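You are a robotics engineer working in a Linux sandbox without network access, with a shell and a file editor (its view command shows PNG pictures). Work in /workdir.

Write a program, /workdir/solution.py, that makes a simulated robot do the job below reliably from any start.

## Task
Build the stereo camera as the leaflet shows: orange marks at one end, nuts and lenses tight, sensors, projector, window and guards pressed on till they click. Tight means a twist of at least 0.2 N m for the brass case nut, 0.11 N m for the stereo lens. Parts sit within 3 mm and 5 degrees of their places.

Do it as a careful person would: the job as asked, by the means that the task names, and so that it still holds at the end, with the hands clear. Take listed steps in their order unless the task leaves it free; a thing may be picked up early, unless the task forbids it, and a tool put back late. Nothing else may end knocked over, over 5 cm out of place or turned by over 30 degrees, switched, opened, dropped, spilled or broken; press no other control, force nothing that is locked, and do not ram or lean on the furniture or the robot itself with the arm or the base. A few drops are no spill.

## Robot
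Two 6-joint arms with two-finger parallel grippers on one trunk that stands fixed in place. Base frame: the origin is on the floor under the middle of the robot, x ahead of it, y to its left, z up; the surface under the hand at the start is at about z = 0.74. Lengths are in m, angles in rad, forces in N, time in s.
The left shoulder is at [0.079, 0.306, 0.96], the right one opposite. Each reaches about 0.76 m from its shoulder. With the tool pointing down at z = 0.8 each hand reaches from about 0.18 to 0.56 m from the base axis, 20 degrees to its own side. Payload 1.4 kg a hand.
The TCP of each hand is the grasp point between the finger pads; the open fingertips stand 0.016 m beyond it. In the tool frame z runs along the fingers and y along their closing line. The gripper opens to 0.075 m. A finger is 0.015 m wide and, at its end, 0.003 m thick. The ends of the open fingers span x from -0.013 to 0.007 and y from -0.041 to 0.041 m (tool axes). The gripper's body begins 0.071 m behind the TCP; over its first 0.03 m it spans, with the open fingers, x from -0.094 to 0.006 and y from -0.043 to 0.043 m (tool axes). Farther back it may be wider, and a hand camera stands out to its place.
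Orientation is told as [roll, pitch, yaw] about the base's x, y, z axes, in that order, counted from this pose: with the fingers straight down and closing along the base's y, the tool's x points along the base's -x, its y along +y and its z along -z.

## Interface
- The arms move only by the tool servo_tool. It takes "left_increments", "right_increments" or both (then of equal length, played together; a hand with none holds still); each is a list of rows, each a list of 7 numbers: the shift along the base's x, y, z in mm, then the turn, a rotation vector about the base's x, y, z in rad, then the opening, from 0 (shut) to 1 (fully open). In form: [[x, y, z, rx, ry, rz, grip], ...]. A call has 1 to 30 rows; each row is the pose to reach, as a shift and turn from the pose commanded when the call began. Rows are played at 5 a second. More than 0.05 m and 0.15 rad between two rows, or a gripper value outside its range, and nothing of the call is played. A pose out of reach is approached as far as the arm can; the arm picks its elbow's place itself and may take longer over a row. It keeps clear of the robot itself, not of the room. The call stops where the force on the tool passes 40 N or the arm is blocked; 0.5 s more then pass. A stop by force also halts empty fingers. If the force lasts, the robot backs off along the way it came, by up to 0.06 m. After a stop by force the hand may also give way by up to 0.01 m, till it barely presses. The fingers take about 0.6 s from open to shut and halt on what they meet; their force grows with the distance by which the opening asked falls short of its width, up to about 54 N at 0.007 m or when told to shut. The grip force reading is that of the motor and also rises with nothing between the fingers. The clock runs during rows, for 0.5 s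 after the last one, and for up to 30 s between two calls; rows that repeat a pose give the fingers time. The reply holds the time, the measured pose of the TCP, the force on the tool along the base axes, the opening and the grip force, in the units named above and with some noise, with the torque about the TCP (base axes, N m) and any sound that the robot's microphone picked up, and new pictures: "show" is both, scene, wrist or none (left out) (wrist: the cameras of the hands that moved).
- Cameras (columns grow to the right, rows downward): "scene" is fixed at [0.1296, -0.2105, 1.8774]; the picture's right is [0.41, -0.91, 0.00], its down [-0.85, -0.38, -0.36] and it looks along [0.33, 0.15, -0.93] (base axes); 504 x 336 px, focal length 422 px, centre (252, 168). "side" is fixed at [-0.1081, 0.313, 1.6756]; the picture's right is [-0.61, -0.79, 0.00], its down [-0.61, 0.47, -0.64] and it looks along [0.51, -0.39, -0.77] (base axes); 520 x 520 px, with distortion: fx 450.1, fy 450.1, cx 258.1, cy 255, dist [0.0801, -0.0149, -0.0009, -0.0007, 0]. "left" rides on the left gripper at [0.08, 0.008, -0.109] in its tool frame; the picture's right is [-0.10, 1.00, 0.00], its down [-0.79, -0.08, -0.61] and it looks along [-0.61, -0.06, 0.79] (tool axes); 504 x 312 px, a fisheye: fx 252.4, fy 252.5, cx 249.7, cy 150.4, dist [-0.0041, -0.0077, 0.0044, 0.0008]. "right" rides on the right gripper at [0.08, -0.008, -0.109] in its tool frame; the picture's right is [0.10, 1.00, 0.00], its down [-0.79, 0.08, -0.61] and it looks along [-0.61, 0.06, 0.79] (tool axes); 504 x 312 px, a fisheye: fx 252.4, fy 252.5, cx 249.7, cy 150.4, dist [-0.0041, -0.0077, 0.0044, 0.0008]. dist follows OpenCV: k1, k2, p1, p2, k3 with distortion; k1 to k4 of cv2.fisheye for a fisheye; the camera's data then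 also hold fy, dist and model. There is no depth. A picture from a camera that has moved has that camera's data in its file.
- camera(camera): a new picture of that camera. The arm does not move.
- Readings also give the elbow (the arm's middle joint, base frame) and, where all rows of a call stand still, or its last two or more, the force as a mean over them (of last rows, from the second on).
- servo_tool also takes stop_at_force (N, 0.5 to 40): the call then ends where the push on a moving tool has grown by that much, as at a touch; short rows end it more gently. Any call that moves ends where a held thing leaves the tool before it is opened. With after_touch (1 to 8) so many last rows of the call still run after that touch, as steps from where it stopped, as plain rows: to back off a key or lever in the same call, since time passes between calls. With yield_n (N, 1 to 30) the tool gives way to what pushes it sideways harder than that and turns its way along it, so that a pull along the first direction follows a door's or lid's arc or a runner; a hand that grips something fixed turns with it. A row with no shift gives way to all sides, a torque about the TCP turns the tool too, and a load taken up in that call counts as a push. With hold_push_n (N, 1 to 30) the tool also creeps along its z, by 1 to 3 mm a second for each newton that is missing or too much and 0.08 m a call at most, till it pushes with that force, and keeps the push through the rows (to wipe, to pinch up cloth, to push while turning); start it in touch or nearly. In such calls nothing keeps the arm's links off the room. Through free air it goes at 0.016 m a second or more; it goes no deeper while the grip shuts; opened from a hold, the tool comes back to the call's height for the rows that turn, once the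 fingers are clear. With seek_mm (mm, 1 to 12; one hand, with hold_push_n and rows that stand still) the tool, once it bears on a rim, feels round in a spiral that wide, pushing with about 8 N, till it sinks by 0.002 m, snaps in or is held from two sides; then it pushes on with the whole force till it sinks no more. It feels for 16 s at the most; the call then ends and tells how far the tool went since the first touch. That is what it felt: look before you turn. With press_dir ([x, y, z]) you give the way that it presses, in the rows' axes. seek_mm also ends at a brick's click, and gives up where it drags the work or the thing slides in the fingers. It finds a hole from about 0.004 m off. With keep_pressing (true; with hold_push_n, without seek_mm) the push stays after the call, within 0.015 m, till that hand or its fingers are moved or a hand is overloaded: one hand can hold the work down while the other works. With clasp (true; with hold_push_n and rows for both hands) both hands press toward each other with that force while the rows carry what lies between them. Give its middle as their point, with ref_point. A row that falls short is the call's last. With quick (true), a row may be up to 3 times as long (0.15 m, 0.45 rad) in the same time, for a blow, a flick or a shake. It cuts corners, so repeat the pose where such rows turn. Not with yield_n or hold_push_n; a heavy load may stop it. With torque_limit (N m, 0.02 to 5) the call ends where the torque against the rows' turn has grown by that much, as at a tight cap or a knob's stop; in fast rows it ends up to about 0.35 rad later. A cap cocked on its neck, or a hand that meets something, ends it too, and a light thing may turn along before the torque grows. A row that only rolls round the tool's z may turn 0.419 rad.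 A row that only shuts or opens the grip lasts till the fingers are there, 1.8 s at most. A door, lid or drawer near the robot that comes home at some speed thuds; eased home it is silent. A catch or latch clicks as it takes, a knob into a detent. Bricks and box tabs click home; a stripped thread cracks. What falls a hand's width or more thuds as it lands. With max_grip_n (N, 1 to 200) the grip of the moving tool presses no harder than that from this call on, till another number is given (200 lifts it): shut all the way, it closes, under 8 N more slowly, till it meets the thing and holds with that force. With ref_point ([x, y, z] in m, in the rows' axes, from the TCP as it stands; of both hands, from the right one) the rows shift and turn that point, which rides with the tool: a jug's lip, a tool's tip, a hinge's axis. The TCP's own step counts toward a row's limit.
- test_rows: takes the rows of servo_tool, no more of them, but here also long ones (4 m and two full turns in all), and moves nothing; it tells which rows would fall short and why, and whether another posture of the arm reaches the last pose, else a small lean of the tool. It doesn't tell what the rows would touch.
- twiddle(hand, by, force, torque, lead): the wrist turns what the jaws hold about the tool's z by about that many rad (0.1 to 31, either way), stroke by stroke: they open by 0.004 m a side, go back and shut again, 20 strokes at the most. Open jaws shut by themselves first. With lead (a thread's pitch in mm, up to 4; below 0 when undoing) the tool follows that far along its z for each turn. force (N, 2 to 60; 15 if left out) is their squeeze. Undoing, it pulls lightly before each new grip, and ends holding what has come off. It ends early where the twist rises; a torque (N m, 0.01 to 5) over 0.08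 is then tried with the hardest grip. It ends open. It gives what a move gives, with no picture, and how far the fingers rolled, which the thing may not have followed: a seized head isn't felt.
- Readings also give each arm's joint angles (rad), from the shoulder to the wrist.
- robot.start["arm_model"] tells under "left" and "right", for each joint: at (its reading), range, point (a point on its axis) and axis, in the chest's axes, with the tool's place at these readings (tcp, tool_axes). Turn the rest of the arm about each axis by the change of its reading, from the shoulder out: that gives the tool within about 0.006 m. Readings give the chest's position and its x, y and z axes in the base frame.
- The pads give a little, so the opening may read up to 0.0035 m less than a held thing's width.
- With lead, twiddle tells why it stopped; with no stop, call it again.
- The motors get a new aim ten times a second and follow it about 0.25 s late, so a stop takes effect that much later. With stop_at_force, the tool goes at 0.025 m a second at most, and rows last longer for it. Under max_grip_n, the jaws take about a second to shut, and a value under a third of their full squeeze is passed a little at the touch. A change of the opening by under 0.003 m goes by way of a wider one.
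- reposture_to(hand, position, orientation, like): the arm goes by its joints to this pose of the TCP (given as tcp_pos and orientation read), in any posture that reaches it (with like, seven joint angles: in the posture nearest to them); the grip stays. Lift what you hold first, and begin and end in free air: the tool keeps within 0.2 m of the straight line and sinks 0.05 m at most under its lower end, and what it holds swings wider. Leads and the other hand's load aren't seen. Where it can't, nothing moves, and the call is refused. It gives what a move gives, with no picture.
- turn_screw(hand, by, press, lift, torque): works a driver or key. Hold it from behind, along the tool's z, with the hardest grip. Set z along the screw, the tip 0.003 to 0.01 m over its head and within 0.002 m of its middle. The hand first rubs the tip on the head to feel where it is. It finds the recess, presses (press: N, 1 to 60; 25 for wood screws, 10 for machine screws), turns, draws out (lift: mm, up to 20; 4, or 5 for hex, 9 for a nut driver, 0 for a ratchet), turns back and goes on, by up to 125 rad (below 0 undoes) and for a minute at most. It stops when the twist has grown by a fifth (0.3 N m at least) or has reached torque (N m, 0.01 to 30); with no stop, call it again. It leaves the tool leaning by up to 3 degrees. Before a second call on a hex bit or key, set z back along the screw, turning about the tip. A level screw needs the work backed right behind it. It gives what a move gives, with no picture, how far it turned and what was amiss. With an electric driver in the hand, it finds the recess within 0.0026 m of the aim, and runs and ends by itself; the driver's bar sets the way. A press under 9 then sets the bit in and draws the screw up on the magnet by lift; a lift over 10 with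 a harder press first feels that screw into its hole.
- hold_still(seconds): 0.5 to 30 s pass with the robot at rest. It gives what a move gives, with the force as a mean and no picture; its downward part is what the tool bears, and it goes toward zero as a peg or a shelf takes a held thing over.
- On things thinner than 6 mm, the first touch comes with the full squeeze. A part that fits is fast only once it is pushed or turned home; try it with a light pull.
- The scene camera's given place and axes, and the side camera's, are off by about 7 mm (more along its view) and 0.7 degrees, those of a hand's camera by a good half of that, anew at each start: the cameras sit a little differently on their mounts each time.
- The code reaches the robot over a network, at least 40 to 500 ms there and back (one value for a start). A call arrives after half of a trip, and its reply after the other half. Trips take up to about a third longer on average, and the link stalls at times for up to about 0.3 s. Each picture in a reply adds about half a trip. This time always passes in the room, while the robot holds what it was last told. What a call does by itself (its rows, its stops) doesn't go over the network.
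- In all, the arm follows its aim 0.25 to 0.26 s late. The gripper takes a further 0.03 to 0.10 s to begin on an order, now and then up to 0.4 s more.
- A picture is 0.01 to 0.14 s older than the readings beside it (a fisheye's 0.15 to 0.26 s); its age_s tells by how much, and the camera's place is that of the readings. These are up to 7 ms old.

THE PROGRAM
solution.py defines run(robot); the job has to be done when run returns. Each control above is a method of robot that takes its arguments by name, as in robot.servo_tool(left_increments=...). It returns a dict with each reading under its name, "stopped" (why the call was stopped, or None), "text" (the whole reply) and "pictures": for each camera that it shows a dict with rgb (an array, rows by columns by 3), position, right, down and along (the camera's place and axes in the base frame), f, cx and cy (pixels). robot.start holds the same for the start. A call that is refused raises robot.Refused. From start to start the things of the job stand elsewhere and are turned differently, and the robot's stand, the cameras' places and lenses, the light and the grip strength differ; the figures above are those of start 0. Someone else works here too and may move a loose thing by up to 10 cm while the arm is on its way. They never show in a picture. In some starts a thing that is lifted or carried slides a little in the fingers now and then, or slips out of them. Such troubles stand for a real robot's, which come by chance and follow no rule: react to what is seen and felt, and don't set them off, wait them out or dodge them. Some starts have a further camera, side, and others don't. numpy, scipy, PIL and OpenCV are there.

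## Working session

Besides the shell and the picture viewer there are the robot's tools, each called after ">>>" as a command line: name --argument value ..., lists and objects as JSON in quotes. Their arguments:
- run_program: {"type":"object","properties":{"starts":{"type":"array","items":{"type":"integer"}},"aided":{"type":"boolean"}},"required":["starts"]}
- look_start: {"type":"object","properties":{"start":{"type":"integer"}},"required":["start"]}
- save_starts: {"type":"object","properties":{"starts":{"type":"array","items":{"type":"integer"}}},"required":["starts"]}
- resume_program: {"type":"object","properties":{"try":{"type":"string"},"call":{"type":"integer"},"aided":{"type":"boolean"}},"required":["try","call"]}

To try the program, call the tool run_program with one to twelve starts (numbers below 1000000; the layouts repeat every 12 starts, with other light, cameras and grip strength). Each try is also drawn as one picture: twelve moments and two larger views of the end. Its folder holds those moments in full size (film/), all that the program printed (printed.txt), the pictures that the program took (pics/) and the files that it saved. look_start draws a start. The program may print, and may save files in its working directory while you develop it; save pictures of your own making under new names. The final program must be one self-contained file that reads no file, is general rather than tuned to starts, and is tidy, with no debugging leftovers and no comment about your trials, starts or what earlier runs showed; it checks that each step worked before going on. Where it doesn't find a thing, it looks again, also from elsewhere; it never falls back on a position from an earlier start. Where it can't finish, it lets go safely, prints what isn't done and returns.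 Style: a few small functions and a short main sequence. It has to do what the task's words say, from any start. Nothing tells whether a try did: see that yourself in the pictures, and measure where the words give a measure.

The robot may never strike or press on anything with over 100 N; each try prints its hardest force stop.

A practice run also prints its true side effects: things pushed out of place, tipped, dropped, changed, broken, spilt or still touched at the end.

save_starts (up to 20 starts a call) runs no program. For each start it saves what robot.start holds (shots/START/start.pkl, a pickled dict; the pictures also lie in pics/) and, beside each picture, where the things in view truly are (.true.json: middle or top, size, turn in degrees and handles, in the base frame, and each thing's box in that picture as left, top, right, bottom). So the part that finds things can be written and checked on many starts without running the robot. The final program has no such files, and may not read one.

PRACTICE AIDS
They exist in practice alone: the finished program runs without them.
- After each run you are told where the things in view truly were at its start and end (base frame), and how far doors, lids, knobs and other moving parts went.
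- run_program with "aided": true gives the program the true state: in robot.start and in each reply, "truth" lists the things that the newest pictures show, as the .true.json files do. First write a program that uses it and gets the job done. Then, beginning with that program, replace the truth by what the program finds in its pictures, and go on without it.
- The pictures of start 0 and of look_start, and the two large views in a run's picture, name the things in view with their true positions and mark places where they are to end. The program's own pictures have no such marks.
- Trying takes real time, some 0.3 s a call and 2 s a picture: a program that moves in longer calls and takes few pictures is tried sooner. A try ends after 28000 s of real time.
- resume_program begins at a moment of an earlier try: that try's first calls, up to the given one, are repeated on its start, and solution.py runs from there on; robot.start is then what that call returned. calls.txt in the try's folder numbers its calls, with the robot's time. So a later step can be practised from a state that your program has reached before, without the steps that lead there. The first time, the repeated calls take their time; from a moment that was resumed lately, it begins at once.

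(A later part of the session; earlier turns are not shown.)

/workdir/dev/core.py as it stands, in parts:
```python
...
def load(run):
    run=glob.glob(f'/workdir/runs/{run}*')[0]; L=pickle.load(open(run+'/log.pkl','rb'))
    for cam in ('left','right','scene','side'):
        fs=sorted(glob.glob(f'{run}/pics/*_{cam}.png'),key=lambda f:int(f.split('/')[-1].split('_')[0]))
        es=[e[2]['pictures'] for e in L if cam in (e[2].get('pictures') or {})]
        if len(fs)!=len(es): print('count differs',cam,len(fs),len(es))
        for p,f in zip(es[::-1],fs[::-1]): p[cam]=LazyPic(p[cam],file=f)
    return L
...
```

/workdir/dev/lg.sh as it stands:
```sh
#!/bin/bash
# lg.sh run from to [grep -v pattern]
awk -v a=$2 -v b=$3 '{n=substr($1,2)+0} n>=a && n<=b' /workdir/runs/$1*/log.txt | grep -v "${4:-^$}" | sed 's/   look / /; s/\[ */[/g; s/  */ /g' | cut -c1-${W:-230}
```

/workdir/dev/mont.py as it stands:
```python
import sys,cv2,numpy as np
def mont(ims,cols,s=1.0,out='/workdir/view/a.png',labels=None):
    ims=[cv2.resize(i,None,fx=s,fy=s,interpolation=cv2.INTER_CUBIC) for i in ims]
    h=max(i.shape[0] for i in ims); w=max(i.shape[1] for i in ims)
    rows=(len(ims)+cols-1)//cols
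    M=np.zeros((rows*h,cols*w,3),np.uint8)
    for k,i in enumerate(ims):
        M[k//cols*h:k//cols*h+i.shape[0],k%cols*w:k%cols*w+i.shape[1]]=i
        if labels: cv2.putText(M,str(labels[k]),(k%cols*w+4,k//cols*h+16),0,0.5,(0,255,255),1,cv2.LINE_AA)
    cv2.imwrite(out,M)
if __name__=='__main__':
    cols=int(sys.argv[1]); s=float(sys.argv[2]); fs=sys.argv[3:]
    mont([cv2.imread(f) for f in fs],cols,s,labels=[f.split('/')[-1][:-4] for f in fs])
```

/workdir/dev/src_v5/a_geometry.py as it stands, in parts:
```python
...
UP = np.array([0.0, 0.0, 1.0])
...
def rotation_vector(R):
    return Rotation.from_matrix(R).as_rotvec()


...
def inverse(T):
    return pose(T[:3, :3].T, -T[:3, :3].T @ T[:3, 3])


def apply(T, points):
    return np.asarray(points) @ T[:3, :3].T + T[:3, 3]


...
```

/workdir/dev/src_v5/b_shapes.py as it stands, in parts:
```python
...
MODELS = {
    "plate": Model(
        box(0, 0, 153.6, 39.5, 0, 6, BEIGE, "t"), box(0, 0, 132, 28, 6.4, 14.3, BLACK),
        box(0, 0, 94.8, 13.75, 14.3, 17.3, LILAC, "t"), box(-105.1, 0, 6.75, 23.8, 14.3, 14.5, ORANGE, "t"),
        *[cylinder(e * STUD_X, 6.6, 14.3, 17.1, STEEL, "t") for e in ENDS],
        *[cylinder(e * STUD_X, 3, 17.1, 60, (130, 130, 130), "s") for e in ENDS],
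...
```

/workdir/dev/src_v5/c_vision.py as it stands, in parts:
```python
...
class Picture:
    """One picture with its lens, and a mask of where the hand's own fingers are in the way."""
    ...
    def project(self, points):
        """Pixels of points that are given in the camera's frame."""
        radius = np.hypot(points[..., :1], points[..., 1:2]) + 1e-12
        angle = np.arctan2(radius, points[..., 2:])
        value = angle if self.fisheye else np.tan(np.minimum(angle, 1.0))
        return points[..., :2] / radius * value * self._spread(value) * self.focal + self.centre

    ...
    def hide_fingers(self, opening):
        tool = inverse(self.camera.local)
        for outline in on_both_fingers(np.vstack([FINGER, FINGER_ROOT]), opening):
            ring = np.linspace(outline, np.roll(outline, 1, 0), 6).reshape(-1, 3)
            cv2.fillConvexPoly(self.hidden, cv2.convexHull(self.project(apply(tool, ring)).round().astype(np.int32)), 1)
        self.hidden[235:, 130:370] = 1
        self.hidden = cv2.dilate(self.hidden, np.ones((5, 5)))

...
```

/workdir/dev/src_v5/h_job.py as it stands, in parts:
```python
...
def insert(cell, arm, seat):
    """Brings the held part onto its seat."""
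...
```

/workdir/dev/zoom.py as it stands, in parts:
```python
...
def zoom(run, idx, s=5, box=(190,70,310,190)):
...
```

```bash
cd /workdir; for r in runs/021_start*; do echo "== $r"; tail -c 1700 $r/printed.txt | head -3; done
```

```text
== runs/021_start72
Stopped, as the projector is out of reach. Not fitted: projector, spacer, spacer, shell, nut, nut, lens, lens, window, guard, guard.
found@120s all boa:l > boa:r-+h sen:r+c sen:r+c pro:r------- <#257 the projector doesn't go onto its seat> > pro:r-+c #313!None/pop? <#317 the projector doesn't sit on its seat> <#349 no projector is to be seen> #378!None/thud <#381 no projector is to be seen> <#403 the projector is out of reach> <#404 the projector is out of reach> | 1193s, wall 1629, cpu 241
== runs/021_start73
found@92s all boa:l-+h sen:l+c sen:l+c pro:l+c spa:l+h spa:l+h she:r+h nut:l+h T38.2 T0.1 nut:l+h T38.3 T0.1 len:l+h T18.9 T0.0 len:r-----+h T23.0 T0.1 win:l+ #630!None/popc gua:r++c gua:r++c | 1502s, wall 1967, cpu 82
== runs/021_start74
found@157s all <#37 the board is no longer where it lay> boa:l+h sen:r+c sen:r+c pro:r+c spa:r+h spa:r+x+h? <#197 the spacer doesn't sit on its seat> spa:r+h she:r-+h nut:l+h T38.2 T0.1 nut:r---+h T38.0 T0.2 len:r+h T18.9 T0.0 len:r+h T18.9 T0.0 win:r+c gua:r++c gua:r++c | 1549s, wall 1979, cpu 102
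== runs/021_start75
Stopped, as no lens is to be seen. Not fitted: lens, lens, window, guard, guard.
found@126s all boa:l > boa:l+h sen:l+c sen:r+c pro:l--+c spa:l+h spa:r+h she:r > she:r+h nut:l+h T38.1 T0.2 nut:r+h T38.1 T0.1 len:r------- <#530 the lens doesn't go onto its seat> > len:l------- <#611 the lens doesn't go onto its seat> > <#619 the lens is no longer where it lay> len:r-----+h? <#696 the lens doesn't sit on its seat> <#706 the lens is no longer where it lay> <#715 the lens is no longer where it lay> len:l+h? <#751 the lens doesn't sit on its seat> <#782 no lens is to be seen> <#814 no lens is to be seen> | 2236s, wall 2575, cpu 287
== runs/021_start76
Stopped, as the spacer doesn't go onto its seat. Not fitted: spacer, shell, nut, nut, lens, lens, window, guard, guard.
found@88s all boa:l > boa:l+h sen:l+c sen:l+c pro:l-+c spa:l-+h spa:r+x+x <#211 the spacer doesn't go onto its seat> > spa:r+x+x <#254 the spacer doesn't go onto its seat> > spa:l--+x+x <#323 the spacer doesn't go onto its seat> > spa:r+x+x <#366 the spacer doesn't go onto its seat> > spa:r+x+x <#403 the spacer doesn't go onto its seat> > spa:l+x+x <#451 the spacer doesn't go onto its seat> > | 913s, wall 1203, cpu 99
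== runs/021_start77
found@88s all boa:l > boa:l+h sen:l+c sen:l+c pro:l-+c spa:l+h spa:r+h she:r > she:r+h nut:l+h T38.0 T0.1 nut:l+h T38.3 T0.4 len:r+h T19.6 T0.0 len:r+h T18.8 T0.1 win:l+ #596!None/popc gua:r++c gua:r++c | 1652s, wall 2067, cpu 92
== runs/021_start78
found@92s all <#22 the board is no longer where it lay> boa:l+h sen:l+c sen:l+c pro:l+c spa:l+h spa:l+h she:r+h nut:l+h T38.0 T0.1 nut:r+h T38.1 T0.1 len:r+h T19.3 T0.1 len:r--+h T18.9 T0.1 win:r+c gua:r++c gua:r++c | 1544s, wall 1879, cpu 83
== runs/021_start79
Stopped, as the fingers don't get round the lens. Not fitted: lens, window, guard, guard.
found@134s all boa:l+h sen:l+c sen:l+c pro:l+c spa:l+h spa:l+h she:r > she:r+h nut:l+h T38.1 T0.1 nut:l+h <#365 the fingers didn't hold the nut> T22.3 T0.0 len:r+h T18.8 T0.0 len:r+h T20.3 #587!stopped in row 3 (right hand):/None #588!stopped in row 4 (right hand):/None #589!stopped in row 3 (right hand):/None #590!stopped in row 2 (right hand):/None #591!stopped in row 4 (right hand):/None #593!stopped in row 7 (right hand):/None #594!stopped in row 4 (right hand):/None #595!stopped in row 5 (right hand):/None <#595 the fingers don't get round the lens> #596!stopped in row 4 (right hand):/None #599!stopped in row 1 (right hand):/None #600!stopped in row 3 (right hand):/None #601!stopped in row 3 (right hand):/None #602!stopped in row 3 (right hand):/None #603!stopped in row 3 (right hand):/None <#605 the fingers don't get round the lens> #606!stopped in row 4 (right hand):/None #607!stopped in row 4 (right hand):/None <#614 the fingers didn't hold the lens> <#625 the fingers didn't hold the lens> <#632 the fingers didn't hold the lens> <#637 the fingers don't get round the lens> | 1543s, wall 2063, cpu 104
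== runs/021_start80
Stopped, as the spacer doesn't go onto its seat. Not fitted: spacer, shell, nut, nut, lens, lens, window, guard, guard.
found@161s all boa:l > boa:r+h sen:r+c sen:r+c pro:l > pro:r+c spa:l+x----+x <#219 the spacer doesn't go onto its seat> > spa:r--+h spa:r------- <#338 the spacer doesn't go onto its seat> > spa:r----+h? <#401 the spacer doesn't sit on its seat> spa:r----+h? <#466 the spacer doesn't sit on its seat> spa:r----+h? <#521 the spacer doesn't sit on its seat> spa:r----+h? <#570 the spacer doesn't sit on its seat> spa:r--+x-+x <#624 the spacer doesn't go onto its seat> > | 1280s, wall 1638, cpu 126
== runs/021_start81
found@153s all boa:l+h sen:r+c sen:r+c pro:l > pro:r---+c spa:r+h spa:l+h she:r > she:r+h nut:l+h T38.1 T0.1 nut:r+h T38.2 T0.1 len:r+h T19.2 T0.0 len:r+h T18.9 T0.0 win:r+c gua:r++c gua:r++c | 1737s, wall 2033, cpu 105
== runs/021_start82
found@114s all boa:l > boa:l+h sen:l+c sen:l+c pro:l+c spa:l+h spa:r+h she:r > she:r+h nut:l+h T38.1 T0.1 nut:r+h T38.7 T0.1 len:r+h T18.9 T0.1 <#505 the fingers don't get round the lens> len:r+h T18.6 T0.1 win:r+c gua:r++c gua:r++c | 1512s, wall 1885, cpu 95
== runs/021_start83
found@92s all boa:l > boa:l+h sen:l+c sen:r+c pro:l-+c #153!None/pop spa:l+h spa:l+h she:r > she:r+h nut:l+h T38.1 T0.1 nut:l+h T38.1 T0.1 len:r+h T19.1 T0.1 len:r+h T19.0 T0.1 win:r+c gua:r++c gua:r++c | 1662s, wall 2076, cpu 91
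```

```bash
cd /workdir; cat dev/mock.py; cat dev/t44.py; cat dev/t45.py
```

```text
exec(open('/workdir/dev/core.py').read())
import time,os
STIFFNESS=STIFFNESS*1e4
def layout(s):
    f=f'/workdir/dev/layout{s}.pkl'
    if not os.path.exists(f):
        T={}
        for e in load(f'016_start{36+s}'):
            for t in e[2].get('truth',[]):
                if t['name'].split()[-1] in MODELS: T[t['name'],round(t['centre'][0],2),round(t['centre'][1],2)]=t
        pickle.dump(list(T.values()),open(f,'wb'))
    return pickle.load(open(f,'rb'))
class Mock:
    class Refused(Exception): pass
    def __init__(s,n):
        s.start=pickle.load(open(f'/workdir/shots/{n}/start.pkl','rb'));s.T={h:read_pose(s.start,h) for h in SIDE};s.clock=0;s.calls=0;s.w=0;s.mz=0;s.worst=(9,);s.pics=0
    def servo_tool(s,show='none',quick=False,**k):
        h='left' if 'left_increments' in k else 'right';rows=np.array(k[h+'_increments']);assert 1<=len(rows)<=30
        d=np.diff(np.vstack([np.zeros(7),rows]),axis=0);m=3 if quick else 1
        assert np.linalg.norm(d[:,:3],axis=1).max()<=50*m and np.linalg.norm(d[:,3:6],axis=1).max()<=.15*m+.01,d
        stop=None
        if 'torque_limit' in k:
            s.strokes+=1
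            if s.strokes>2: rows=rows[:3];stop='torque'
        Ts=np.array([stepped(s.T[h],r[:6]*[MM,MM,MM,1,1,1]) for r in rows]);T=s.T[h]=Ts[-1];s.clock+=len(rows)/5+1;s.calls+=1;s.pics+=show!='none'
        arm=s.cell.arms[h=='right'];w=rows[-1,6]*.075
        if w==0: w=s.w
        c=clearance(hand_points(w),Ts,s.cell.others(arm.held,s.target)).min()
        if c<s.worst[0]: s.worst=(round(c*1000,1)/1000,s.target and s.target.kind,[sys._getframe(k).f_code.co_name for k in (3,5,6)],min((clearance(hand_points(w),Ts,[t]).min(),t.kind) for t in s.cell.others(arm.held,s.target))[1],clearance(hand_points(w),Ts,[]).min().round(3),np.argmin(clearance(hand_points(w),Ts,s.cell.others(arm.held,s.target))),len(Ts),stance_of(h,Ts[0]),stance_of(h,Ts[-1]),w)
        return {'stopped':stop,'text':'',h+'_tcp_pos':T[:3,3],h+'_orientation':Rotation.from_matrix(T[:3,:3]@TOOL_DOWN).as_euler('xyz'),h+'_gripper_width':w,h+'_joint angles':np.insert(backward(h,T),2,0),h+'_wrist_torque':[0,0,s.mz]}
Cell.look=Cell.scan=Cell.scan_long=lambda self,arm,reach=0:{t:1 for t in self.things}
Arm.calibrate_camera=lambda self:None
_init=Cell.__init__
def init(self,robot):
    _init(self,robot);robot.cell=self;robot.target=None
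    for t in robot.layout:
        T=truthT(t);T[2,3]=TABLE_Z;T=T@MODELS[t['name'].split()[-1]].resting(robot.fall(t));T[:2,3]+=robot.jitter(t);th=Thing(self.belief,t['name'].split()[-1],None,T,spread(0,0));self.things.append(th)
Cell.__init__=init
_pick=pick_up
def pick_up(cell,c):
    R.w=c.grip.width-MM;R.target=c.thing;print(f' {c.thing.kind[:3]}:{c.arm.hand[0]}{c.merit:.1f}',end='',flush=True);_pick(cell,c)
_sd=set_down
def set_down(cell,arm,place): print(f'>({place[0,3]:.2f},{place[1,3]:.2f},{np.degrees(yaw_of(place)):.0f}{"/"*round(lean_of(place)/1.57)})',end='');_sd(cell,arm,place)
_te=try_entry
def try_entry(cell,arm,seat,*a): _te(cell,arm,seat,*a);arm.nudge(np.r_[-UP*.002,0,0,0]);return True
_ph=push_home
def push_home(cell,arm,seat): arm.clicked=True;return _ph(cell,arm,seat)
_ti=tighten
def tighten(cell,thing,seat):
    w=widest_stroke(cell.arms,thing.kind,seat.pose[:3,3],cell.others(thing));print(f'[{w[0].hand[0]}{np.degrees(w[2]-w[3]):.0f}]',end='');thing.local=inverse(thing.parent.pose)@seat.pose;R.strokes=0;_ti(cell,thing,seat)
_so=Holds.stopover
def stopover(s,places,*a): v,p=_so(s,places,*a);print(f' <{len(places)} src{s.first.max():.1f} v{v:.2f}>',end='');return v,p
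Holds.stopover=stopover
Trouble.__init__=lambda s,m:(print(' TROUBLE',m,end=''),Exception.__init__(s,m))[1]
for n in map(int,sys.argv[1:]):
    R=Mock(n%12);R.layout=layout(n%12);rng=np.random.default_rng(n);t0=time.time()
    R.jitter=lambda t:0;R.fall=lambda t:rng.integers(2 if 'spacer' in t['name'] else 3)*(n>=100 and t['name'].split()[-1] not in LONG_KINDS)
    print(n,len(R.layout),end='');run(R);print('\n    clock',round(R.clock),'calls',R.calls,'pics',R.pics,'cpu',round(time.time()-t0),'worst',R.worst)
import sys,glob,re,pickle; sys.path.insert(0,'/workdir/dev')
from core import *
import collections
kind=sys.argv[1]; basek,sz={'lens':('shell',32.6),'nut':('plate',44.5),'window':('shell',25.7),'guard':('shell',30.5),'sensor':('board',1.7),'projector':('board',1.7),'spacer':('plate',19.3)}[kind]
rows=[]
for d in sorted(glob.glob('/workdir/runs/01[78]*')+glob.glob('/workdir/runs/021*')):
    try: L=pickle.load(open(d+'/log.pkl','rb'))
    except Exception: continue
    out=[]
    for i,(n,k,o,notes) in enumerate(L):
        if notes.get('where') not in ('try_entry','push_home') or 'truth' not in o: continue
        held=[T for kk,T,par in notes['things'] if kk==kind and par in SIDE]
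        if not held: continue
        base=[T for kk,T,par in notes['things'] if kk==basek][0]
        b=(inverse(base)@held[0])[:3,3]*1000
        c=[t for t in o['truth'] if t['name'].endswith(kind)]
        if not c: continue
        t=min(c,key=lambda t:np.linalg.norm(np.array(t['centre'])-held[0][:3,3]))
        tz=(t['centre'][2]-0.74)*1000
        if b[2]-sz<float(sys.argv[2]): out.append(f"{notes['where'][0]}{b[2]-sz:.1f}/{tz:.0f}")
    print(d[-2:],' '.join(out[:26]))
# in-hand pose: belief at grasp vs later, and truth
import sys,glob,re,pickle; sys.path.insert(0,'/workdir/dev')
from core import *
import collections
S=collections.defaultdict(list)
for d in sorted(glob.glob('/workdir/runs/01[78]*')+glob.glob('/workdir/runs/021*')):
    try: L=pickle.load(open(d+'/log.pkl','rb'))
    except Exception: continue
    lastfree=None; cur=None
    for i,(n,k,o,notes) in enumerate(L):
        if 'things' not in notes or 'truth' not in o: continue
        held=[(kk,T) for kk,T,par in notes['things'] if par==notes['hand']]
        if notes['where']=='straddle': lastfree=notes['pose']; cur=None
        if not held or lastfree is None: continue
        kind,T=held[0]
        c=[t for t in o['truth'] if t['name'].endswith(kind)]
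        if not c: continue
        t=min(c,key=lambda t:np.linalg.norm(np.array(t['centre'])-T[:3,3]))
        H=notes['pose']
        true_local=apply(inverse(H),np.array(t['centre']))*1000
        bel_local=apply(inverse(H)@T,UP*MODELS[kind].height/2)*1000
        up0=lastfree[:3,:3].T@UP     # the part's axis in the hand at the grasp
        rigid_tilt=np.degrees(np.arccos((H[:3,:3]@up0)[2]))
        bel_dev=np.degrees(np.arccos(np.clip((H[:3,:3]@up0)@T[:3,2],-1,1)))
        if cur is None: cur=dict(run=d[-2:],i=i,kind=kind,rows=[]); S[kind].append(cur)
        cur['rows'].append((i,notes['where'],true_local,bel_local,t['tilt'],rigid_tilt,np.degrees(lean_of(T)),bel_dev))
pickle.dump(dict(S),open('/workdir/dev/inhand.pkl','wb'))
np.set_printoptions(precision=1,suppress=True)
for kind,cs in S.items():
    a=[]
    for c in cs:
        r=[x for x in c['rows'] if x[1]=='try_entry']
        if r: a.append((r[0][4],r[0][5],r[0][6],r[0][7],*(r[0][2]-r[0][3]),*(r[0][2]-c['rows'][0][2]))); 
        if r and (r[0][4]>=2 or np.abs(r[0][2]-c['rows'][0][2]).max()>2): print('   ',kind,c['run'],r[0][0],np.array(a[-1]))
    a=np.array(a); print(kind,len(a),'true tilt mean %.1f; |true-rigid| %.1f |true-bel| %.1f; belief dev %.1f'%(a[:,0].mean(),np.abs(a[:,0]-a[:,1]).mean(),np.abs(a[:,0]-a[:,2]).mean(),a[:,3].mean()),'T-B mean',a[:,4:7].mean(0),'sd',a[:,4:7].std(0))
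```

```bash
cd /workdir; cat > dev/t46.py <<'EOF'
# slides in the fingers: how the held part's picture changes between looks
import sys,glob,re,pickle; sys.path.insert(0,'/workdir/dev')
from core import *
np.set_printoptions(precision=1,suppress=True)
cases=[]
for d in sorted(glob.glob('/workdir/runs/01[678]*')+glob.glob('/workdir/runs/021*')):
    try: L=pickle.load(open(d+'/log.pkl','rb'))
    except Exception: continue
    prev=None
    for i,(n,k,o,notes) in enumerate(L):
        if notes.get('where')=='straddle': prev=None
        ms=[m for m in notes.get('matches',[]) if m.get('held')]
        if not ms: continue
        m=ms[-1]
        if m['score']<0.7: continue
        mid=apply(m['T'],UP*MODELS[m['kind']].height/2)
        if prev and prev[0]==m['kind'] and notes.get('where') in ('hover_over','scan_long','set_down','insert'):
            u=(mid/mid[2]-prev[1]/prev[1][2])*252; rot=np.degrees(np.linalg.norm(rotation_vector(m['T'][:3,:3]@prev[4][:3,:3].T)))
            if np.linalg.norm(u)>1.5 or rot>3: print(d[-11:],prev[2],i,m['kind'],notes['where'],'px',u[:2],'mm',(mid-prev[1])*1000,'rot %.1f'%rot,'%.2f %.2f'%(prev[3],m['score']),m['count'])
        prev=(m['kind'],mid,i,m['score'],m['T'])
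EOF
python dev/t46.py; cat dev/show.py dev/zoom.py
```

```text
018_start61 37 38 board insert px [ 0.6 -5.8] mm [-0.  -3.4  1.6] rot 0.5 0.75 0.75 346
018_start62 412 413 lens insert px [-0.3 -0.3] mm [-0.2 -0.3  0.9] rot 3.3 0.72 0.88 58
018_start64 33 49 board insert px [-46.5  22. ] mm [-27.4  12.5  30.8] rot 90.5 0.71 0.87 174
018_start66 157 158 spacer insert px [ 0.3 -0.3] mm [ 0.2 -0.2 -0.1] rot 4.3 0.83 0.82 27
018_start67 85 86 sensor insert px [0.2 1.4] mm [0.2 0.6 2.1] rot 5.0 1.00 0.79 38
018_start68 579 580 lens insert px [ 0.3 -0.6] mm [ 0.1 -0.4 -0.3] rot 3.9 0.78 0.88 61
018_start68 828 829 lens insert px [-0.1 -1.5] mm [-0.  -1.2  4.6] rot 0.9 0.79 0.95 74
018_start69 146 147 spacer insert px [ 0.4 -0.8] mm [ 0.2 -0.9  6. ] rot 3.6 0.72 0.84 36
018_start70 31 45 board insert px [54.5 15.4] mm [33.4  9.5 27.5] rot 90.7 0.71 0.73 133
018_start70 50 101 board scan_long px [-0.7 -1.7] mm [-0.5 -1.2  2.3] rot 1.2 0.72 0.78 138
018_start71 348 349 nut insert px [-0.1 -3.6] mm [-0.1 -2.2  0.6] rot 0.2 0.99 0.94 59
021_start77 45 46 board hover_over px [ 0.8 -3.8] mm [ 0.3 -2.3  1.2] rot 3.2 0.89 0.83 251
021_start77 178 179 spacer hover_over px [-0.  -1.2] mm [-0.3 -1.   5.6] rot 3.9 0.83 0.71 30
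021_start81 571 572 lens hover_over px [ 0.  -0.5] mm [ 0.  -0.3  0.5] rot 3.3 0.76 0.86 71
import sys; sys.path.insert(0,'/workdir/dev')
from core import *
def show(run, idx, s=2):
    L=load(run); ims=[]
    for i in idx:
        n,k,o,notes=L[i]; h=notes.get('hand') or next(iter(o['pictures']))
        im=cv2.resize(o['pictures'][h]['rgb'][...,::-1].copy(),None,fx=s,fy=s,interpolation=cv2.INTER_CUBIC)
        for m in notes.get('matches',[]):
            for u,g in zip(m['pixels'],m['agrees']): cv2.circle(im,tuple(((u+.5)*s*16-8).round().astype(int)),12,((0,255,0) if m['ok'] else (255,255,0)) if g else (0,0,255),-1,cv2.LINE_AA,4)
        cv2.putText(im,f'{run[-2:]} #{i}',(5,20),0,.6,(0,255,255),2); ims.append(im)
    return ims
if __name__=='__main__':
    ims=[]
    for a in sys.argv[1:]:
        r,ii=a.split(':'); ims+=show(r,[int(i) for i in ii.split(',')])
    while len(ims)%2 and len(ims)>1: ims.append(np.zeros_like(ims[0]))
    cv2.imwrite('/workdir/view/a.png',np.vstack([np.hstack(ims[i:i+2]) for i in range(0,len(ims),2)]))
import sys; sys.path.insert(0,'/workdir/dev')
from core import *
def zoom(run, idx, s=5, box=(190,70,310,190)):
    L=load(run); ims=[]; x0,y0,x1,y1=box
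    for i in idx:
        n,k,o,notes=L[i]; h=notes.get('hand') or next(iter(o['pictures']))
        im=cv2.resize(o['pictures'][h]['rgb'][y0:y1,x0:x1,::-1].copy(),None,fx=s,fy=s,interpolation=cv2.INTER_CUBIC)
        for m in notes.get('matches',[]):
            if not m['held']: continue
            for u,g in zip(m['pixels'],m['agrees']): cv2.circle(im,tuple(((u-[x0,y0]+.5)*s*16-8).round().astype(int)),24,((0,255,0) if m['ok'] else (255,255,0)) if g else (0,0,255),-1,cv2.LINE_AA,4)
        cv2.putText(im,f'{run[-2:]} #{i}',(5,20),0,.6,(0,255,255),2); ims.append(im)
    return ims
if __name__=='__main__':
    ims=[]
    for a in sys.argv[1:]:
        r,ii=a.split(':'); ims+=zoom(r,[int(i) for i in ii.split(',')],4)
    while len(ims)%4 and len(ims)>3: ims.append(np.zeros_like(ims[0]))
    cv2.imwrite('/workdir/view/a.png',np.vstack([np.hstack(ims[i:i+4]) for i in range(0,len(ims),4)]))
```

```bash
cd /workdir; cat > dev/t47.py <<'EOF'
# slides in the fingers: template shift of the held part between consecutive pictures
import sys,glob,re,pickle; sys.path.insert(0,'/workdir/dev')
from core import *
import io,contextlib
np.set_printoptions(precision=1,suppress=True)
tot=0
for d in sorted(glob.glob('/workdir/runs/01[78]*')+glob.glob('/workdir/runs/021*')):
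    try:
        with contextlib.redirect_stdout(io.StringIO()): L=load(d.split('/')[-1])
    except Exception as e: continue
    prev=None
    for i,(n,k,o,notes) in enumerate(L):
        if 'things' not in notes: continue
        h=notes['hand']; held=[(kk,T) for kk,T,par in notes['things'] if par==h]
        if not held or notes['where']=='straddle' or h not in (o.get('pictures') or {}): prev=None; continue
        kind,T=held[0]
        if notes['where'] in ('try_entry','push_home','let_go','is_seated'): prev=None; continue
        data=o['pictures'][h]; rgb=data['rgb']
        if prev is None:
            class C: local=inverse(notes['pose'])@notes['camera']
            pic=Picture(data,C); pic.hide_fingers(o[h+'_gripper_width'])
            px=pic.project(apply(inverse(notes['camera'])@T,MODELS[kind].outline))
            mask=np.zeros(rgb.shape[:2],np.uint8); cv2.fillConvexPoly(mask,cv2.convexHull(px.round().astype(np.int32)),1)
            mask=cv2.dilate(mask,np.ones((3,3)))&(pic.hidden==0); mask[:30]=0; mask[-30:]=0; mask[:,:30]=0; mask[:,-30:]=0
            prev=(rgb,mask.astype(np.uint8),i); continue
        a,mask,i0=prev
        if mask.sum()<30: continue
        ys,xs=np.nonzero(mask); y0,y1,x0,x1=ys.min(),ys.max()+1,xs.min(),xs.max()+1
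        r=cv2.matchTemplate(rgb[y0-20:y1+20,x0-20:x1+20].astype(np.float32),a[y0:y1,x0:x1].astype(np.float32),cv2.TM_CCOEFF_NORMED,mask=np.dstack([mask[y0:y1,x0:x1]]*3).astype(np.float32))
        r=np.nan_to_num(r,nan=-1,posinf=-1); y,x=np.unravel_index(r.argmax(),r.shape); tot+=1
        if abs(y-20)>1 or abs(x-20)>1: print(d[-11:],i0,i,kind,notes['where'],x-20,y-20,'%.2f vs %.2f'%(r.max(),r[20,20]))
        prev=(rgb,mask,i)
print(tot)
EOF
python dev/t47.py
```

```text
018_start61 37 38 board insert 1 -5 0.84 vs 0.59
018_start63 235 236 nut insert 1 20 0.51 vs 0.49
018_start65 188 189 spacer insert 0 -2 0.91 vs 0.87
018_start66 136 137 spacer insert -1 -3 0.90 vs 0.78
018_start67 152 153 spacer insert 1 3 0.73 vs 0.55
018_start68 828 829 lens insert 0 -2 0.81 vs 0.74
018_start71 348 349 nut insert 1 -3 0.50 vs 0.39
021_start76 270 271 spacer hover_over 0 -2 0.88 vs 0.85
021_start76 338 339 spacer hover_over -1 3 0.70 vs 0.52
021_start77 45 46 board hover_over 2 -2 0.68 vs 0.61
021_start77 152 153 spacer hover_over 0 -2 0.90 vs 0.86
021_start78 126 127 spacer hover_over 0 -2 0.91 vs 0.78
021_start78 381 382 lens hover_over 0 -2 0.78 vs 0.73
021_start80 275 276 spacer hover_over 1 -8 0.82 vs 0.73
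021_start80 352 353 spacer hover_over -1 2 0.81 vs 0.74
021_start81 121 122 projector hover_over 11 12 0.55 vs 0.31
021_start83 162 163 spacer hover_over 2 0 0.76 vs 0.74
376
```

```bash
cd /workdir; python - <<'EOF'
import sys; sys.path.insert(0,'dev')
from zoom import *
ims=zoom('018_start71',[348,349,350,352],4)+zoom('021_start81',[121,122],4)+zoom('021_start80',[275,276],4)
cv2.imwrite('view/a.png',np.vstack([np.hstack(ims[:4]),np.hstack(ims[4:])]))
EOF
W=200 dev/lg.sh 018_start71 344 360; W=200 dev/lg.sh 018_start61 34 46;  W=200 dev/lg.sh 021_start77 42 56
```

```text
#346 829s pick_up l(0.348 0.389 0.760 y18 t36) lag[-0.1 0.3 -2.3] F[-0.2 -0.5 0.6] Mz-0.01 w39.5 nut B[-368.2 -168.2 0.3 y79.0 t0.0]T[-368 -168 0 y134 t0] nut100/115
#348 832s pick_up l(0.345 0.388 0.798 y18 t36) lag[3.4 1.7 2.6] F[0.9 -0.1 -1.4] Mz0.01 w22.2 nut B[-366.3 -170.8 38.3 y58.7 t0.5]T[-366 -171 38 y134 t1] nut*99/72
#348 832s picked l(0.345 0.388 0.798 y18 t36) lag[3.4 1.7 2.6] F[0.9 -0.1 -1.4] Mz0.01 w22.2 nut B[-366.3 -170.8 38.3 y58.7 t0.5]T[-366 -171 38 y134 t1]
#349 839s insert l(0.515 -0.086 0.848 y-40 t36) lag[0.2 -1.8 -2. ] F[-2.9 3.2 -0.9] Mz0.02 w22.1 nut B[113.7 0.5 85.6 y0.7 t0.1]T[113 0 84 y76 t1] pla92/59 she93/213 gua88/66 nut*94/59
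#351 842s try_entry l(0.514 -0.087 0.830 y-40 t36) lag[1. -1.2 -3.3] F[-1.4 1. 0.3] Mz-0.03 w22.1 nut B[115.7 -0.3 67.8 y0.1 t0.2]T[115 -1 67 y75 t1] pla78/58 she80/209 nut*99/73
#354 846s try_entry l(0.515 -0.088 0.819 y-40 t35) lag[-9.4 8.2 -15.5] F[-1.2 1.1 0.4] Mz-0.01 w22.1 nut B[116.4 0.2 55.8 y-0.1 t0.8]T[116 -1 55 y75 t1] pla94/64 she76/207 gua56/27 win84/66 nut*91/64
#354 846s entry True [0. 0.]
#356 850s push_home l(0.515 -0.088 0.813 y-40 t36) lag[-8.7 7.8 -15.8] F[-0.9 0.6 1.3] Mz-0.03 w22.1 nut B[116.7 0.7 50.4 y-0.1 t0.2]T[116 0 50 y75 t0] pla91/59 she70/192 gua65/35 win76/58 nut*90/64
#357 852s home True 
#360 856s is_seated l(0.515 -0.089 0.861 y-41 t35) lag[-0.8 0.4 1.2] F[-1.5 2.1 0.1] Mz0.01 w39.0 nut B[116.1 0.2 50.9 y-0.1 t0.3]T[116 0 50 y75 t0] pla100/34 she88/169 gua88/149 nut97/102
#360 856s SEATED True nut B[116.1 0.2 50.9 y-0.1 t0.3]T[116 0 50 y75 t0]
#35 156s pick_up l(0.585 0.399 0.762 y5 t29) lag[-0.7 -0.6 -3.5] F[-1.9 0. 1.4] Mz-0.02 w32.3 board B[-256.1 115.1 -0.2 y0.3 t0.0]T[-256 114 0 y0 t0] boa79/352 spa69/49
#37 161s pick_up l(0.583 0.399 0.793 y5 t29) lag[3.8 -0.6 9.8] F[1.8 0. -2.1] Mz0.00 w15.4 board B[-256.6 112.8 32.0 y0.3 t1.0]T[-256 112 32 y0 t1] boa*75/337
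#37 161s picked l(0.583 0.399 0.793 y5 t29) lag[3.8 -0.6 9.8] F[1.8 0. -2.1] Mz0.00 w15.4 board B[-256.6 112.8 32.0 y0.3 t1.0]T[-256 112 32 y0 t1]
#38 167s insert l(0.486 0.138 0.835 y4 t29) lag[4.2 -4. 2.2] F[0.5 0.3 -0.9] Mz-0.02 w15.2 board B[-5.5 -5.1 70.2 y-0.7 t1.3]T[-5 -2 62 y0 t2] pla69/471 boa*75/346
#40 170s try_entry l(0.492 0.135 0.830 y5 t30) lag[0.8 -2.1 -1.2] F[0.9 -0.4 0.2] Mz-0.04 w15.2 board B[-1.0 0.5 65.8 y-0.1 t0.3]T[-1 3 60 y1 t2] pla68/459 boa*76/349
#43 176s try_entry l(0.492 0.132 0.828 y5 t30) lag[-9.1 2. -14.4] F[-0.6 0.4 2.6] Mz-0.03 w15.2 board B[2.1 1.2 63.8 y0.1 t0.9]T[2 4 60 y1 t1] pla70/462 boa*76/349
#43 176s entry False [0. 0.]
#45 179s try_entry l(0.492 0.132 0.829 y4 t30) lag[-0.6 0.2 0.2] F[2.4 -1.1 0.1] Mz0.01 w15.2 board B[1.6 0.7 64.5 y-0.2 t0.6]T[1 3 60 y0 t1] pla69/464 boa*75/346
#43 149s straddle l(0.516 0.471 0.760 y-75 t22) lag[-0.8 -0.9 -2.4] F[-1.3 -0.9 0.2] Mz-0.01 w32.1 board B[-437.8 -52.1 -0.0 y-74.0 t0.0]T[-437 -53 0 y-74 t0] boa91/287 nut96/108
#45 153s pick_up l(0.517 0.471 0.795 y-75 t22) lag[1.1 -0. 6.5] F[0.2 0.3 -1. ] Mz-0.01 w15.2 board B[-437.9 -52.2 34.8 y-73.9 t0.5]T[-437 -52 34 y-74 t1] boa*89/274 nut98/43
#45 153s picked l(0.517 0.471 0.795 y-75 t22) lag[1.1 -0. 6.5] F[0.2 0.3 -1. ] Mz-0.01 w15.2 board B[-437.9 -52.2 34.8 y-73.9 t0.5]T[-437 -52 34 y-74 t1]
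#46 159s hover_over l(0.529 0.053 0.848 y-1 t22) lag[1.6 -3. 1.1] F[-2.7 2.1 -1.8] Mz-0.04 w15.2 board B[-4.1 -1.4 85.6 y-0.4 t3.4]T[-4 0 80 y0 t4] pla96/708 boa*83/251 spa98/40
#48 162s try_entry l(0.529 0.051 0.822 y-1 t25) lag[0.8 -2. 4.7] F[4.8 -2.3 -1.2] Mz-0.06 w15.2 board B[-1.2 1.2 60.1 y0.2 t0.2]T[-1 2 60 y0 t0] pla96/637 boa*88/275 nut100/44 spa90/63 spa96/50
#56 173s try_entry l(0.526 0.050 0.813 y-1 t25) lag[-5.6 2.4 -3.4] F[-0.5 0.2 0.3] Mz0.01 w15.2 board B[-0.5 -1.6 50.9 y-0.1 t0.4]T[0 0 50 y0 t0] pla92/515 boa*84/249 nut94/65 spa96/85 spa89/68
#56 173s entry True [0. 0.] 3Traceback (most recent call last):
  File "<stdin>", line 3, in <module>
  File "/workdir/dev/zoom.py", line 6, in zoom
    n,k,o,notes=L[i]; h=notes.get('hand') or next(iter(o['pictures']))
                                             ~~~~^^^^^^^^^^^^^^^^^^^^^
StopIteration
```

```bash
cd /workdir; W=210 dev/lg.sh 021_start75 640 756 | cut -c1-210 | grep -v "admit\|forget" | awk 'NR<200' | sed 's/ lag\[[^]]*\]//' | cut -c1-170
```

```text
#640 1541s try_entry r(0.462 0.032 0.823 y-18 t30) F[-2.2 -2.9 2.3] Mz0.01 w28.4 lens B[-62.3 1.5 51.4 y-6.8 t1.4]T[-69 24 52 y34 t2] pla!26/50 she!11/54 len*67/58 nut93/
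#641 1543s try_entry r(0.461 0.033 0.823 y-11 t31) F[2.5 1.6 2.5] Mz-0.03 w28.4 lens B[-63.8 1.1 51.7 y-0.2 t1.3]T[-70 24 52 y40 t2] pla!26/50 she!12/56 len*67/54 nut!20/
#641 1543s entry False [0. 0.] 3
#643 1547s try_entry r(0.460 0.033 0.828 y-11 t30) F[0.6 0.2 -0.9] Mz-0.02 w28.4 lens B[-63.3 -1.2 56.7 y0.2 t0.2]T[-70 24 57 y41 t2] pla!32/63 she!11/56 len*77/75 nut66/
#647 1554s try_entry r(0.463 0.032 0.823 y-11 t30) F[-1.5 -1.3 5.2] Mz0.00 w28.4 lens B[-63.0 1.9 51.9 y-0.2 t0.6]T[-70 25 52 y40 t2] pla!18/37 she!10/49 len*71/53 nut99/
#648 1557s try_entry r(0.463 0.031 0.823 y-18 t29) F[-1.9 -3.1 2.3] Mz0.03 w28.4 lens B[-61.2 1.7 51.5 y-6.7 t0.8]T[-69 25 52 y34 t1] pla!18/37 she!11/52 len*70/57 nut71/
#649 1560s try_entry r(0.463 0.031 0.824 y-5 t30) F[7.3 7.9 3.6] Mz-0.08 w28.4 lens B[-61.9 3.0 52.3 y5.6 t0.9]T[-72 24 52 y46 t2] pla!38/71 she!13/63 len*81/81 nut92/85 
#650 1562s try_entry r(0.462 0.032 0.823 y-11 t30) F[-0.8 -2. 3.8] Mz0.02 w28.4 lens B[-63.2 1.2 51.5 y-0.0 t0.9]T[-69 24 52 y40 t2] pla!15/32 she!10/49 len*77/60 nut!13/
#650 1562s entry False [0. 0.] 5
#652 1566s try_entry r(0.460 0.032 0.827 y-11 t29) F[0.7 0.7 0.1] Mz0.05 w28.4 lens B[-62.3 -0.9 55.6 y-0.0 t0.2]T[-70 24 56 y40 t2] pla!33/72 she!14/68 len*73/72 nut63/5
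#656 1573s try_entry r(0.463 0.033 0.823 y-11 t30) F[-8.3 -8. 5.3] Mz-0.02 w28.4 lens B[-64.0 2.5 51.7 y-0.0 t0.7]T[-71 26 52 y40 t2] pla!23/46 she!10/47 len*68/54 nut99/
#657 1576s try_entry r(0.463 0.034 0.823 y-4 t31) F[-0.1 0.5 5.1] Mz-0.05 w28.4 lens B[-65.5 3.0 51.8 y6.7 t1.4]T[-73 25 51 y46 t3] pla!29/53 she!14/66 len*87/77 nut!17/1
#658 1579s try_entry r(0.463 0.032 0.823 y-17 t30) F[-2.4 -1.7 5.4] Mz0.06 w28.4 lens B[-61.9 2.7 51.3 y-6.5 t1.6]T[-70 25 52 y33 t1] pla!23/43 she!13/62 len*69/53 nut98/
#659 1582s try_entry r(0.463 0.033 0.823 y-11 t31) F[-5.9 -7.9 5.6] Mz-0.08 w28.4 lens B[-63.9 2.5 51.4 y-0.5 t1.9]T[-71 25 52 y39 t2] pla!27/50 she!12/60 len*71/56 nut!1
#659 1582s entry False [0. 0.] 8
#661 1586s try_entry r(0.459 0.030 0.826 y-11 t29) F[-1.9 -0.7 0.4] Mz-0.02 w28.4 lens B[-60.6 -1.9 54.6 y0.1 t0.3]T[-68 23 55 y40 t2] pla!34/68 she!10/49 len*76/74 nut74
#669 1598s try_entry r(0.462 0.032 0.823 y-11 t30) F[1.3 2.1 6.7] Mz0.01 w28.4 lens B[-62.3 1.0 51.5 y-0.0 t0.8]T[-69 24 52 y39 t1] pla!20/43 she!13/61 len*82/64 nut99/90
#670 1601s try_entry r(0.461 0.031 0.823 y-18 t29) F[-1.4 -2.5 3.9] Mz0.08 w28.4 lens B[-61.5 0.1 51.4 y-6.9 t1.2]T[-67 24 52 y32 t1] pla!16/32 she!9/41 len*72/55 nut!26/
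#671 1604s try_entry r(0.461 0.030 0.824 y-5 t30) F[1.8 2. 5.2] Mz-0.06 w28.4 lens B[-61.7 1.3 52.1 y5.8 t1.1]T[-70 24 52 y46 t2] pla!47/89 she!12/57 len*79/78 nut96/88 n
#672 1606s try_entry r(0.461 0.030 0.824 y-11 t29) F[4.3 4.5 3.6] Mz0.03 w28.4 lens B[-61.6 0.2 51.8 y0.4 t1.4]T[-69 24 52 y40 t1] pla!26/50 she!9/45 len*88/86 nut92/83 n
#672 1606s entry False [1.2 0. ] 6
#674 1610s try_entry r(0.460 0.036 0.827 y-11 t29) F[0.4 1. 0.3] Mz-0.01 w28.4 lens B[-66.5 -1.0 54.8 y0.3 t0.7]T[-74 22 55 y40 t2] pla!14/30 she!9/43 len*82/82 nut!15/14
#682 1622s try_entry r(0.462 0.032 0.823 y-11 t30) F[-0.1 -0.2 5.9] Mz0.03 w28.4 lens B[-61.7 2.1 51.4 y-0.2 t0.8]T[-69 26 52 y39 t3] pla!23/47 she!10/49 len*75/59 nut99/
#683 1624s try_entry r(0.462 0.031 0.823 y-5 t31) F[2. 3.1 5.3] Mz-0.07 w28.4 lens B[-62.3 2.5 51.8 y5.7 t1.3]T[-71 25 51 y45 t3] pla!34/63 she!13/61 len*74/59 nut96/88 n
#684 1627s try_entry r(0.462 0.030 0.823 y-18 t30) F[-2.4 -3.2 4.1] Mz0.05 w28.4 lens B[-59.7 1.5 51.3 y-7.4 t0.7]T[-68 25 52 y33 t2] pla!27/52 she!11/52 len*72/57 nut89/
#685 1630s try_entry r(0.462 0.032 0.823 y-12 t31) F[2.9 2.4 5.3] Mz-0.01 w28.4 lens B[-62.2 1.9 51.5 y-1.0 t1.6]T[-69 24 51 y39 t3] pla!13/25 she!10/50 len*69/57 nut!25/
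#685 1630s entry False [-1.2 0. ] 6
#687 1633s try_entry r(0.461 0.033 0.827 y-11 t30) F[1.1 1.6 -0.3] Mz-0.04 w28.4 lens B[-63.1 0.3 54.8 y0.3 t0.2]T[-72 24 55 y40 t2] pla!33/71 she!13/64 len*75/74 nut67/6
#689 1638s try_entry r(0.465 0.033 0.819 y-11 t30) F[0.5 0. 3. ] Mz0.00 w28.4 lens B[-62.9 4.3 46.9 y-0.0 t0.6]T[-71 27 47 y39 t2] pla!12/26 she!12/56 len*83/62 nut96/89 
#689 1638s entry True [0. 1.2] 6
#690 1641s push_home r(0.465 0.032 0.819 y-11 t30) F[0.5 0.4 1.2] Mz-0.02 w28.4 lens B[-62.8 4.1 46.8 y-0.0 t0.5]T[-71 28 47 y39 t2] pla!15/31 she!12/56 len*78/57 nut94/8
#691 1643s home True 
#694 1648s is_seated r(0.467 0.021 0.860 y-12 t30) F[-0.3 0. -0.6] Mz-0.02 w45.5 lens B[-62.0 -0.2 49.1 y-0.1 t0.0]T[-71 57 6 y56 t0] pla!36/43 she!17/72 len!30/46 nut!46
#695 1651s view_from r(0.428 -0.009 0.926 y11 t15) F[-1.2 -0.4 -0.8] Mz-0.02 w75.3 lens B[-62.0 -0.2 49.1 y-0.1 t0.0]T[-71 57 6 y56 t0] pla!42/71 she!19/85 len!13/16 pla!
#696 1655s view_from r(0.438 -0.019 0.892 y46 t20) F[2.6 2.8 0.1] Mz-0.03 w75.3 lens B[-62.0 -0.2 49.1 y-0.1 t0.0]T[-71 57 6 y56 t0] pla!47/50 she!18/46 len!32/38 pla!47/
#696 1655s SEATED False lens B[-62.0 -0.2 49.1 y-0.1 t0.0]T[-71 57 6 y56 t0]
#696 1655s <#696 the lens doesn't sit on its seat>
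#698 1664s scan_long l(0.502 0.203 0.952 y-22 t12) F[-3.7 0.8 -1.1] Mz0.00 w74.8 pla78/137 she!18/96 nut!11/8 nut!0/0
#699 1671s scan_long l(0.450 0.140 0.918 y68 t-8) F[9.9 -1.7 1.3] Mz-0.09 w74.8 pla94/60 she!28/52 nut!9/3
#700 1677s scan_long l(0.402 0.297 0.948 y-0 t-0) F[2. -0.5 1.3] Mz0.05 w74.8 pla59/158 she!22/108 nut!4/3 nut!0/0
#701 1683s scan_long l(0.400 0.399 0.949 y-69 t-8) F[1.4 0.2 -0.3] Mz0.02 w74.8 pla98/52
#703 1694s scan_long r(0.498 -0.201 0.950 y22 t15) F[-3.4 -0.9 -0.9] Mz-0.04 w75.3 pla!50/45 she!12/60 nut!40/34 nut!0/0 pla!52/47 she!31/148 nut87/74 nut!15/12
#703 1694s PICK lens B[-71.5 -92.1 0.3 y90.8 t0.0]T[-40 -63 0 y-39 t0] left merit 0.89 grip x0
#705 1705s scan_long l(0.374 0.048 0.832 y-40 t15) F[-3. 1.9 0.1] Mz0.01 w45.4 lens B[-64.0 -89.7 0.3 y92.9 t0.0]T[-40 -63 0 y-39 t0] pla61/100 she!10/22 gua91/223 len68/
#706 1708s straddle l(0.375 0.039 0.811 y-38 t15) F[-1.9 1.4 0. ] Mz0.00 w45.4 lens B[-64.0 -89.7 0.3 y92.8 t0.0]T[-40 -63 0 y-39 t0] pla66/90 she!10/19 len!42/57 nut!7/6
#706 1708s <#706 the lens is no longer where it lay>
#707 1712s scan_long l(0.502 0.198 0.952 y-23 t12) F[-4.2 0.4 -1.3] Mz-0.01 w74.8 pla77/135 she!14/76 nut!12/9 nut!0/0
#708 1720s scan_long l(0.450 0.141 0.918 y68 t-8) F[3.2 -0.8 0.7] Mz-0.01 w74.8 pla100/64 she!31/56 nut!3/1
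#709 1726s scan_long l(0.401 0.299 0.948 y-0 t-0) F[1.9 -0.5 0.1] Mz0.00 w74.8 pla57/154 she!24/117 nut!4/3 nut!0/0
#710 1732s scan_long l(0.401 0.399 0.949 y-69 t-8) F[2.6 0.1 0.9] Mz0.03 w74.8 pla100/49
#712 1742s scan_long r(0.499 -0.202 0.950 y22 t14) F[-2.9 -1.2 -1.5] Mz-0.04 w75.3 pla!51/45 she!13/63 nut!32/28 nut!0/0 pla!52/46 she!29/139 nut89/75 nut!12/9
#712 1742s PICK lens B[-71.5 -91.8 0.3 y90.9 t0.0]T[-40 -63 0 y-39 t0] left merit 0.89 grip x0
#714 1753s scan_long l(0.374 0.048 0.833 y-39 t15) F[-2.1 1.6 0.3] Mz0.01 w45.4 lens B[-64.0 -89.7 0.3 y87.4 t0.0]T[-40 -63 0 y-39 t0] pla60/99 she!15/32 gua90/218 len66/
#715 1756s straddle l(0.376 0.040 0.811 y-43 t15) F[-1.6 1.3 1.8] Mz0.03 w45.4 lens B[-64.0 -89.7 0.3 y87.4 t0.0]T[-40 -63 0 y-39 t0] pla59/98 she!11/25 len!48/69 nut!5/5
#715 1756s <#715 the lens is no longer where it lay>
#716 1760s scan_long l(0.501 0.198 0.952 y-23 t12) F[-2.2 -0.1 -1.5] Mz0.01 w74.3 pla77/136 she!15/77 nut!11/8 nut!0/0
#717 1768s scan_long l(0.450 0.141 0.918 y69 t-8) F[2.2 -1.3 -0.2] Mz-0.01 w74.3 pla100/64 she!28/50 nut!3/1
#718 1774s scan_long l(0.401 0.299 0.948 y0 t-0) F[2.2 -0.1 0.6] Mz-0.01 w74.3 pla58/157 she!21/105 nut!6/4 nut!0/0
#719 1780s scan_long l(0.401 0.399 0.948 y-69 t-8) F[1.6 -0.5 -0.1] Mz0.00 w74.3 pla100/48
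#721 1791s scan_long r(0.499 -0.202 0.950 y22 t14) F[-2.9 -0.9 -1.6] Mz-0.02 w75.3 pla!55/48 she!12/60 nut!39/34 nut!0/0 pla!55/48 she!31/151 nut92/80 nut!14/11
#721 1791s PICK lens B[-71.5 -92.1 0.3 y90.9 t0.0]T[-40 -63 0 y-39 t0] left merit 0.89 grip x0
#723 1802s scan_long l(0.375 0.048 0.831 y-40 t15) F[-2. 1.3 -0.3] Mz0.01 w45.3 lens B[-64.0 -89.9 0.3 y89.9 t0.0]T[-40 -63 0 y-39 t0] pla61/100 she!13/27 gua93/228 len69
#724 1805s straddle l(0.375 0.039 0.810 y-41 t15) F[-1.9 1.9 0.5] Mz0.01 w45.3 lens B[-63.2 -89.3 0.3 y91.8 t0.0]T[-40 -63 0 y-39 t0] pla66/92 she!8/17 len62/90 nut!14/13
#728 1811s straddle l(0.375 0.036 0.772 y-39 t15) F[-0.2 0.2 1. ] Mz-0.04 w45.3 lens B[-63.1 -89.4 0.3 y91.7 t0.0]T[-40 -63 0 y-39 t0] pla77/95 she!8/8 len66/97 nut!8/7
#730 1816s pick_up l(0.373 0.038 0.807 y-39 t14) F[-0.5 -0.7 -1.6] Mz0.00 w28.3 lens B[-64.8 -91.1 36.5 y42.2 t1.7]T[-41 -66 34 y-39 t1] pla85/88 she!9/13 len*67/35 nut!1
#730 1816s picked l(0.373 0.038 0.807 y-39 t14) F[-0.5 -0.7 -1.6] Mz0.00 w28.3 lens B[-64.8 -91.1 36.5 y42.2 t1.7]T[-41 -66 34 y-39 t1]
#731 1820s hover_over l(0.466 0.048 0.872 y-80 t13) F[1.1 -1.3 0.6] Mz0.02 w28.3 lens B[-74.2 -0.9 100.7 y0.6 t3.8]T[-79 17 102 y-82 t1] pla!33/20 she!13/32 len*67/46 nut
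#732 1823s hover_over l(0.408 0.041 0.872 y-80 t17) F[3.2 -1.1 -0.3] Mz-0.01 w28.3 lens B[-64.0 -59.5 101.1 y0.6 t0.9]T[-47 -33 102 y-82 t4] pla!11/8 she!20/55 len*73/54 
#735 1828s try_entry l(0.467 0.047 0.827 y-81 t16) F[0.7 -0.2 0.3] Mz-0.02 w28.3 lens B[-72.7 -0.6 55.5 y0.1 t1.9]T[-77 18 57 y-82 t3] pla!48/15 she!16/50 len*75/50 nut!2
#743 1840s try_entry l(0.466 0.038 0.822 y-81 t17) F[7.4 -4.4 2.9] Mz0.02 w28.3 lens B[-62.0 -1.4 51.0 y0.0 t0.1]T[-68 23 52 y-83 t5] pla!27/9 she!21/63 len*69/36 nut94/7
#744 1842s try_entry l(0.466 0.037 0.820 y-75 t18) F[0.3 0. 2.5] Mz-0.04 w28.3 lens B[-61.2 -0.4 49.3 y6.4 t0.3]T[-69 23 51 y-76 t5] pla!25/9 she!10/26 len*71/45 nut76/61
#744 1842s entry True [0. 0.] 3
#745 1844s push_home l(0.466 0.038 0.820 y-75 t18) F[1. -0.2 2.9] Mz0.03 w28.3 lens B[-61.9 -0.6 49.2 y6.3 t0.2]T[-69 23 51 y-76 t5] pla!28/11 she!13/33 len*79/41 nut66/5
#746 1846s home True 
#749 1851s is_seated l(0.468 0.038 0.867 y-75 t18) F[0.7 0. -0.8] Mz-0.01 w45.2 lens B[-62.0 -0.2 49.1 y-0.1 t0.0]T[-71 58 6 y56 t0] pla!26/9 she!12/35 len!30/34 nut!8/3 
#750 1856s view_from l(0.428 0.061 0.924 y-12 t12) F[-0.3 0.6 -1.3] Mz-0.01 w75.4 lens B[-62.0 -0.2 49.1 y-0.1 t0.0]T[-71 58 6 y56 t0] pla!53/137 she!16/76 len!28/35 pla!
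#751 1860s view_from l(0.438 0.087 0.892 y-45 t19) F[1.1 -1.8 -0.1] Mz0.02 w75.4 lens B[-62.0 -0.2 49.1 y-0.1 t0.0]T[-71 58 6 y56 t0] pla!52/132 she!20/80 len!50/61 nut86
#751 1860s SEATED False lens B[-62.0 -0.2 49.1 y-0.1 t0.0]T[-71 58 6 y56 t0]
#751 1860s <#751 the lens doesn't sit on its seat>
#752 1863s scan_long l(0.502 0.192 0.953 y-24 t13) F[-3.4 0.7 -1.4] Mz0.01 w75.4 pla79/135 she!14/72 win85/22 nut!12/9 nut!0/0
#753 1871s scan_long l(0.450 0.141 0.918 y68 t-8) F[3.6 -0.7 0.2] Mz-0.02 w75.4 pla89/57 she!29/52 nut!3/1
#754 1878s scan_long l(0.401 0.299 0.949 y-0 t-0) F[1.3 -0.3 0.6] Mz0.02 w75.4 pla58/156 she!21/103 nut!6/4 nut!0/0
#755 1884s scan_long l(0.400 0.399 0.948 y-69 t-8) F[1.9 -0.9 0.4] Mz0.02 w75.4 pla100/45
```

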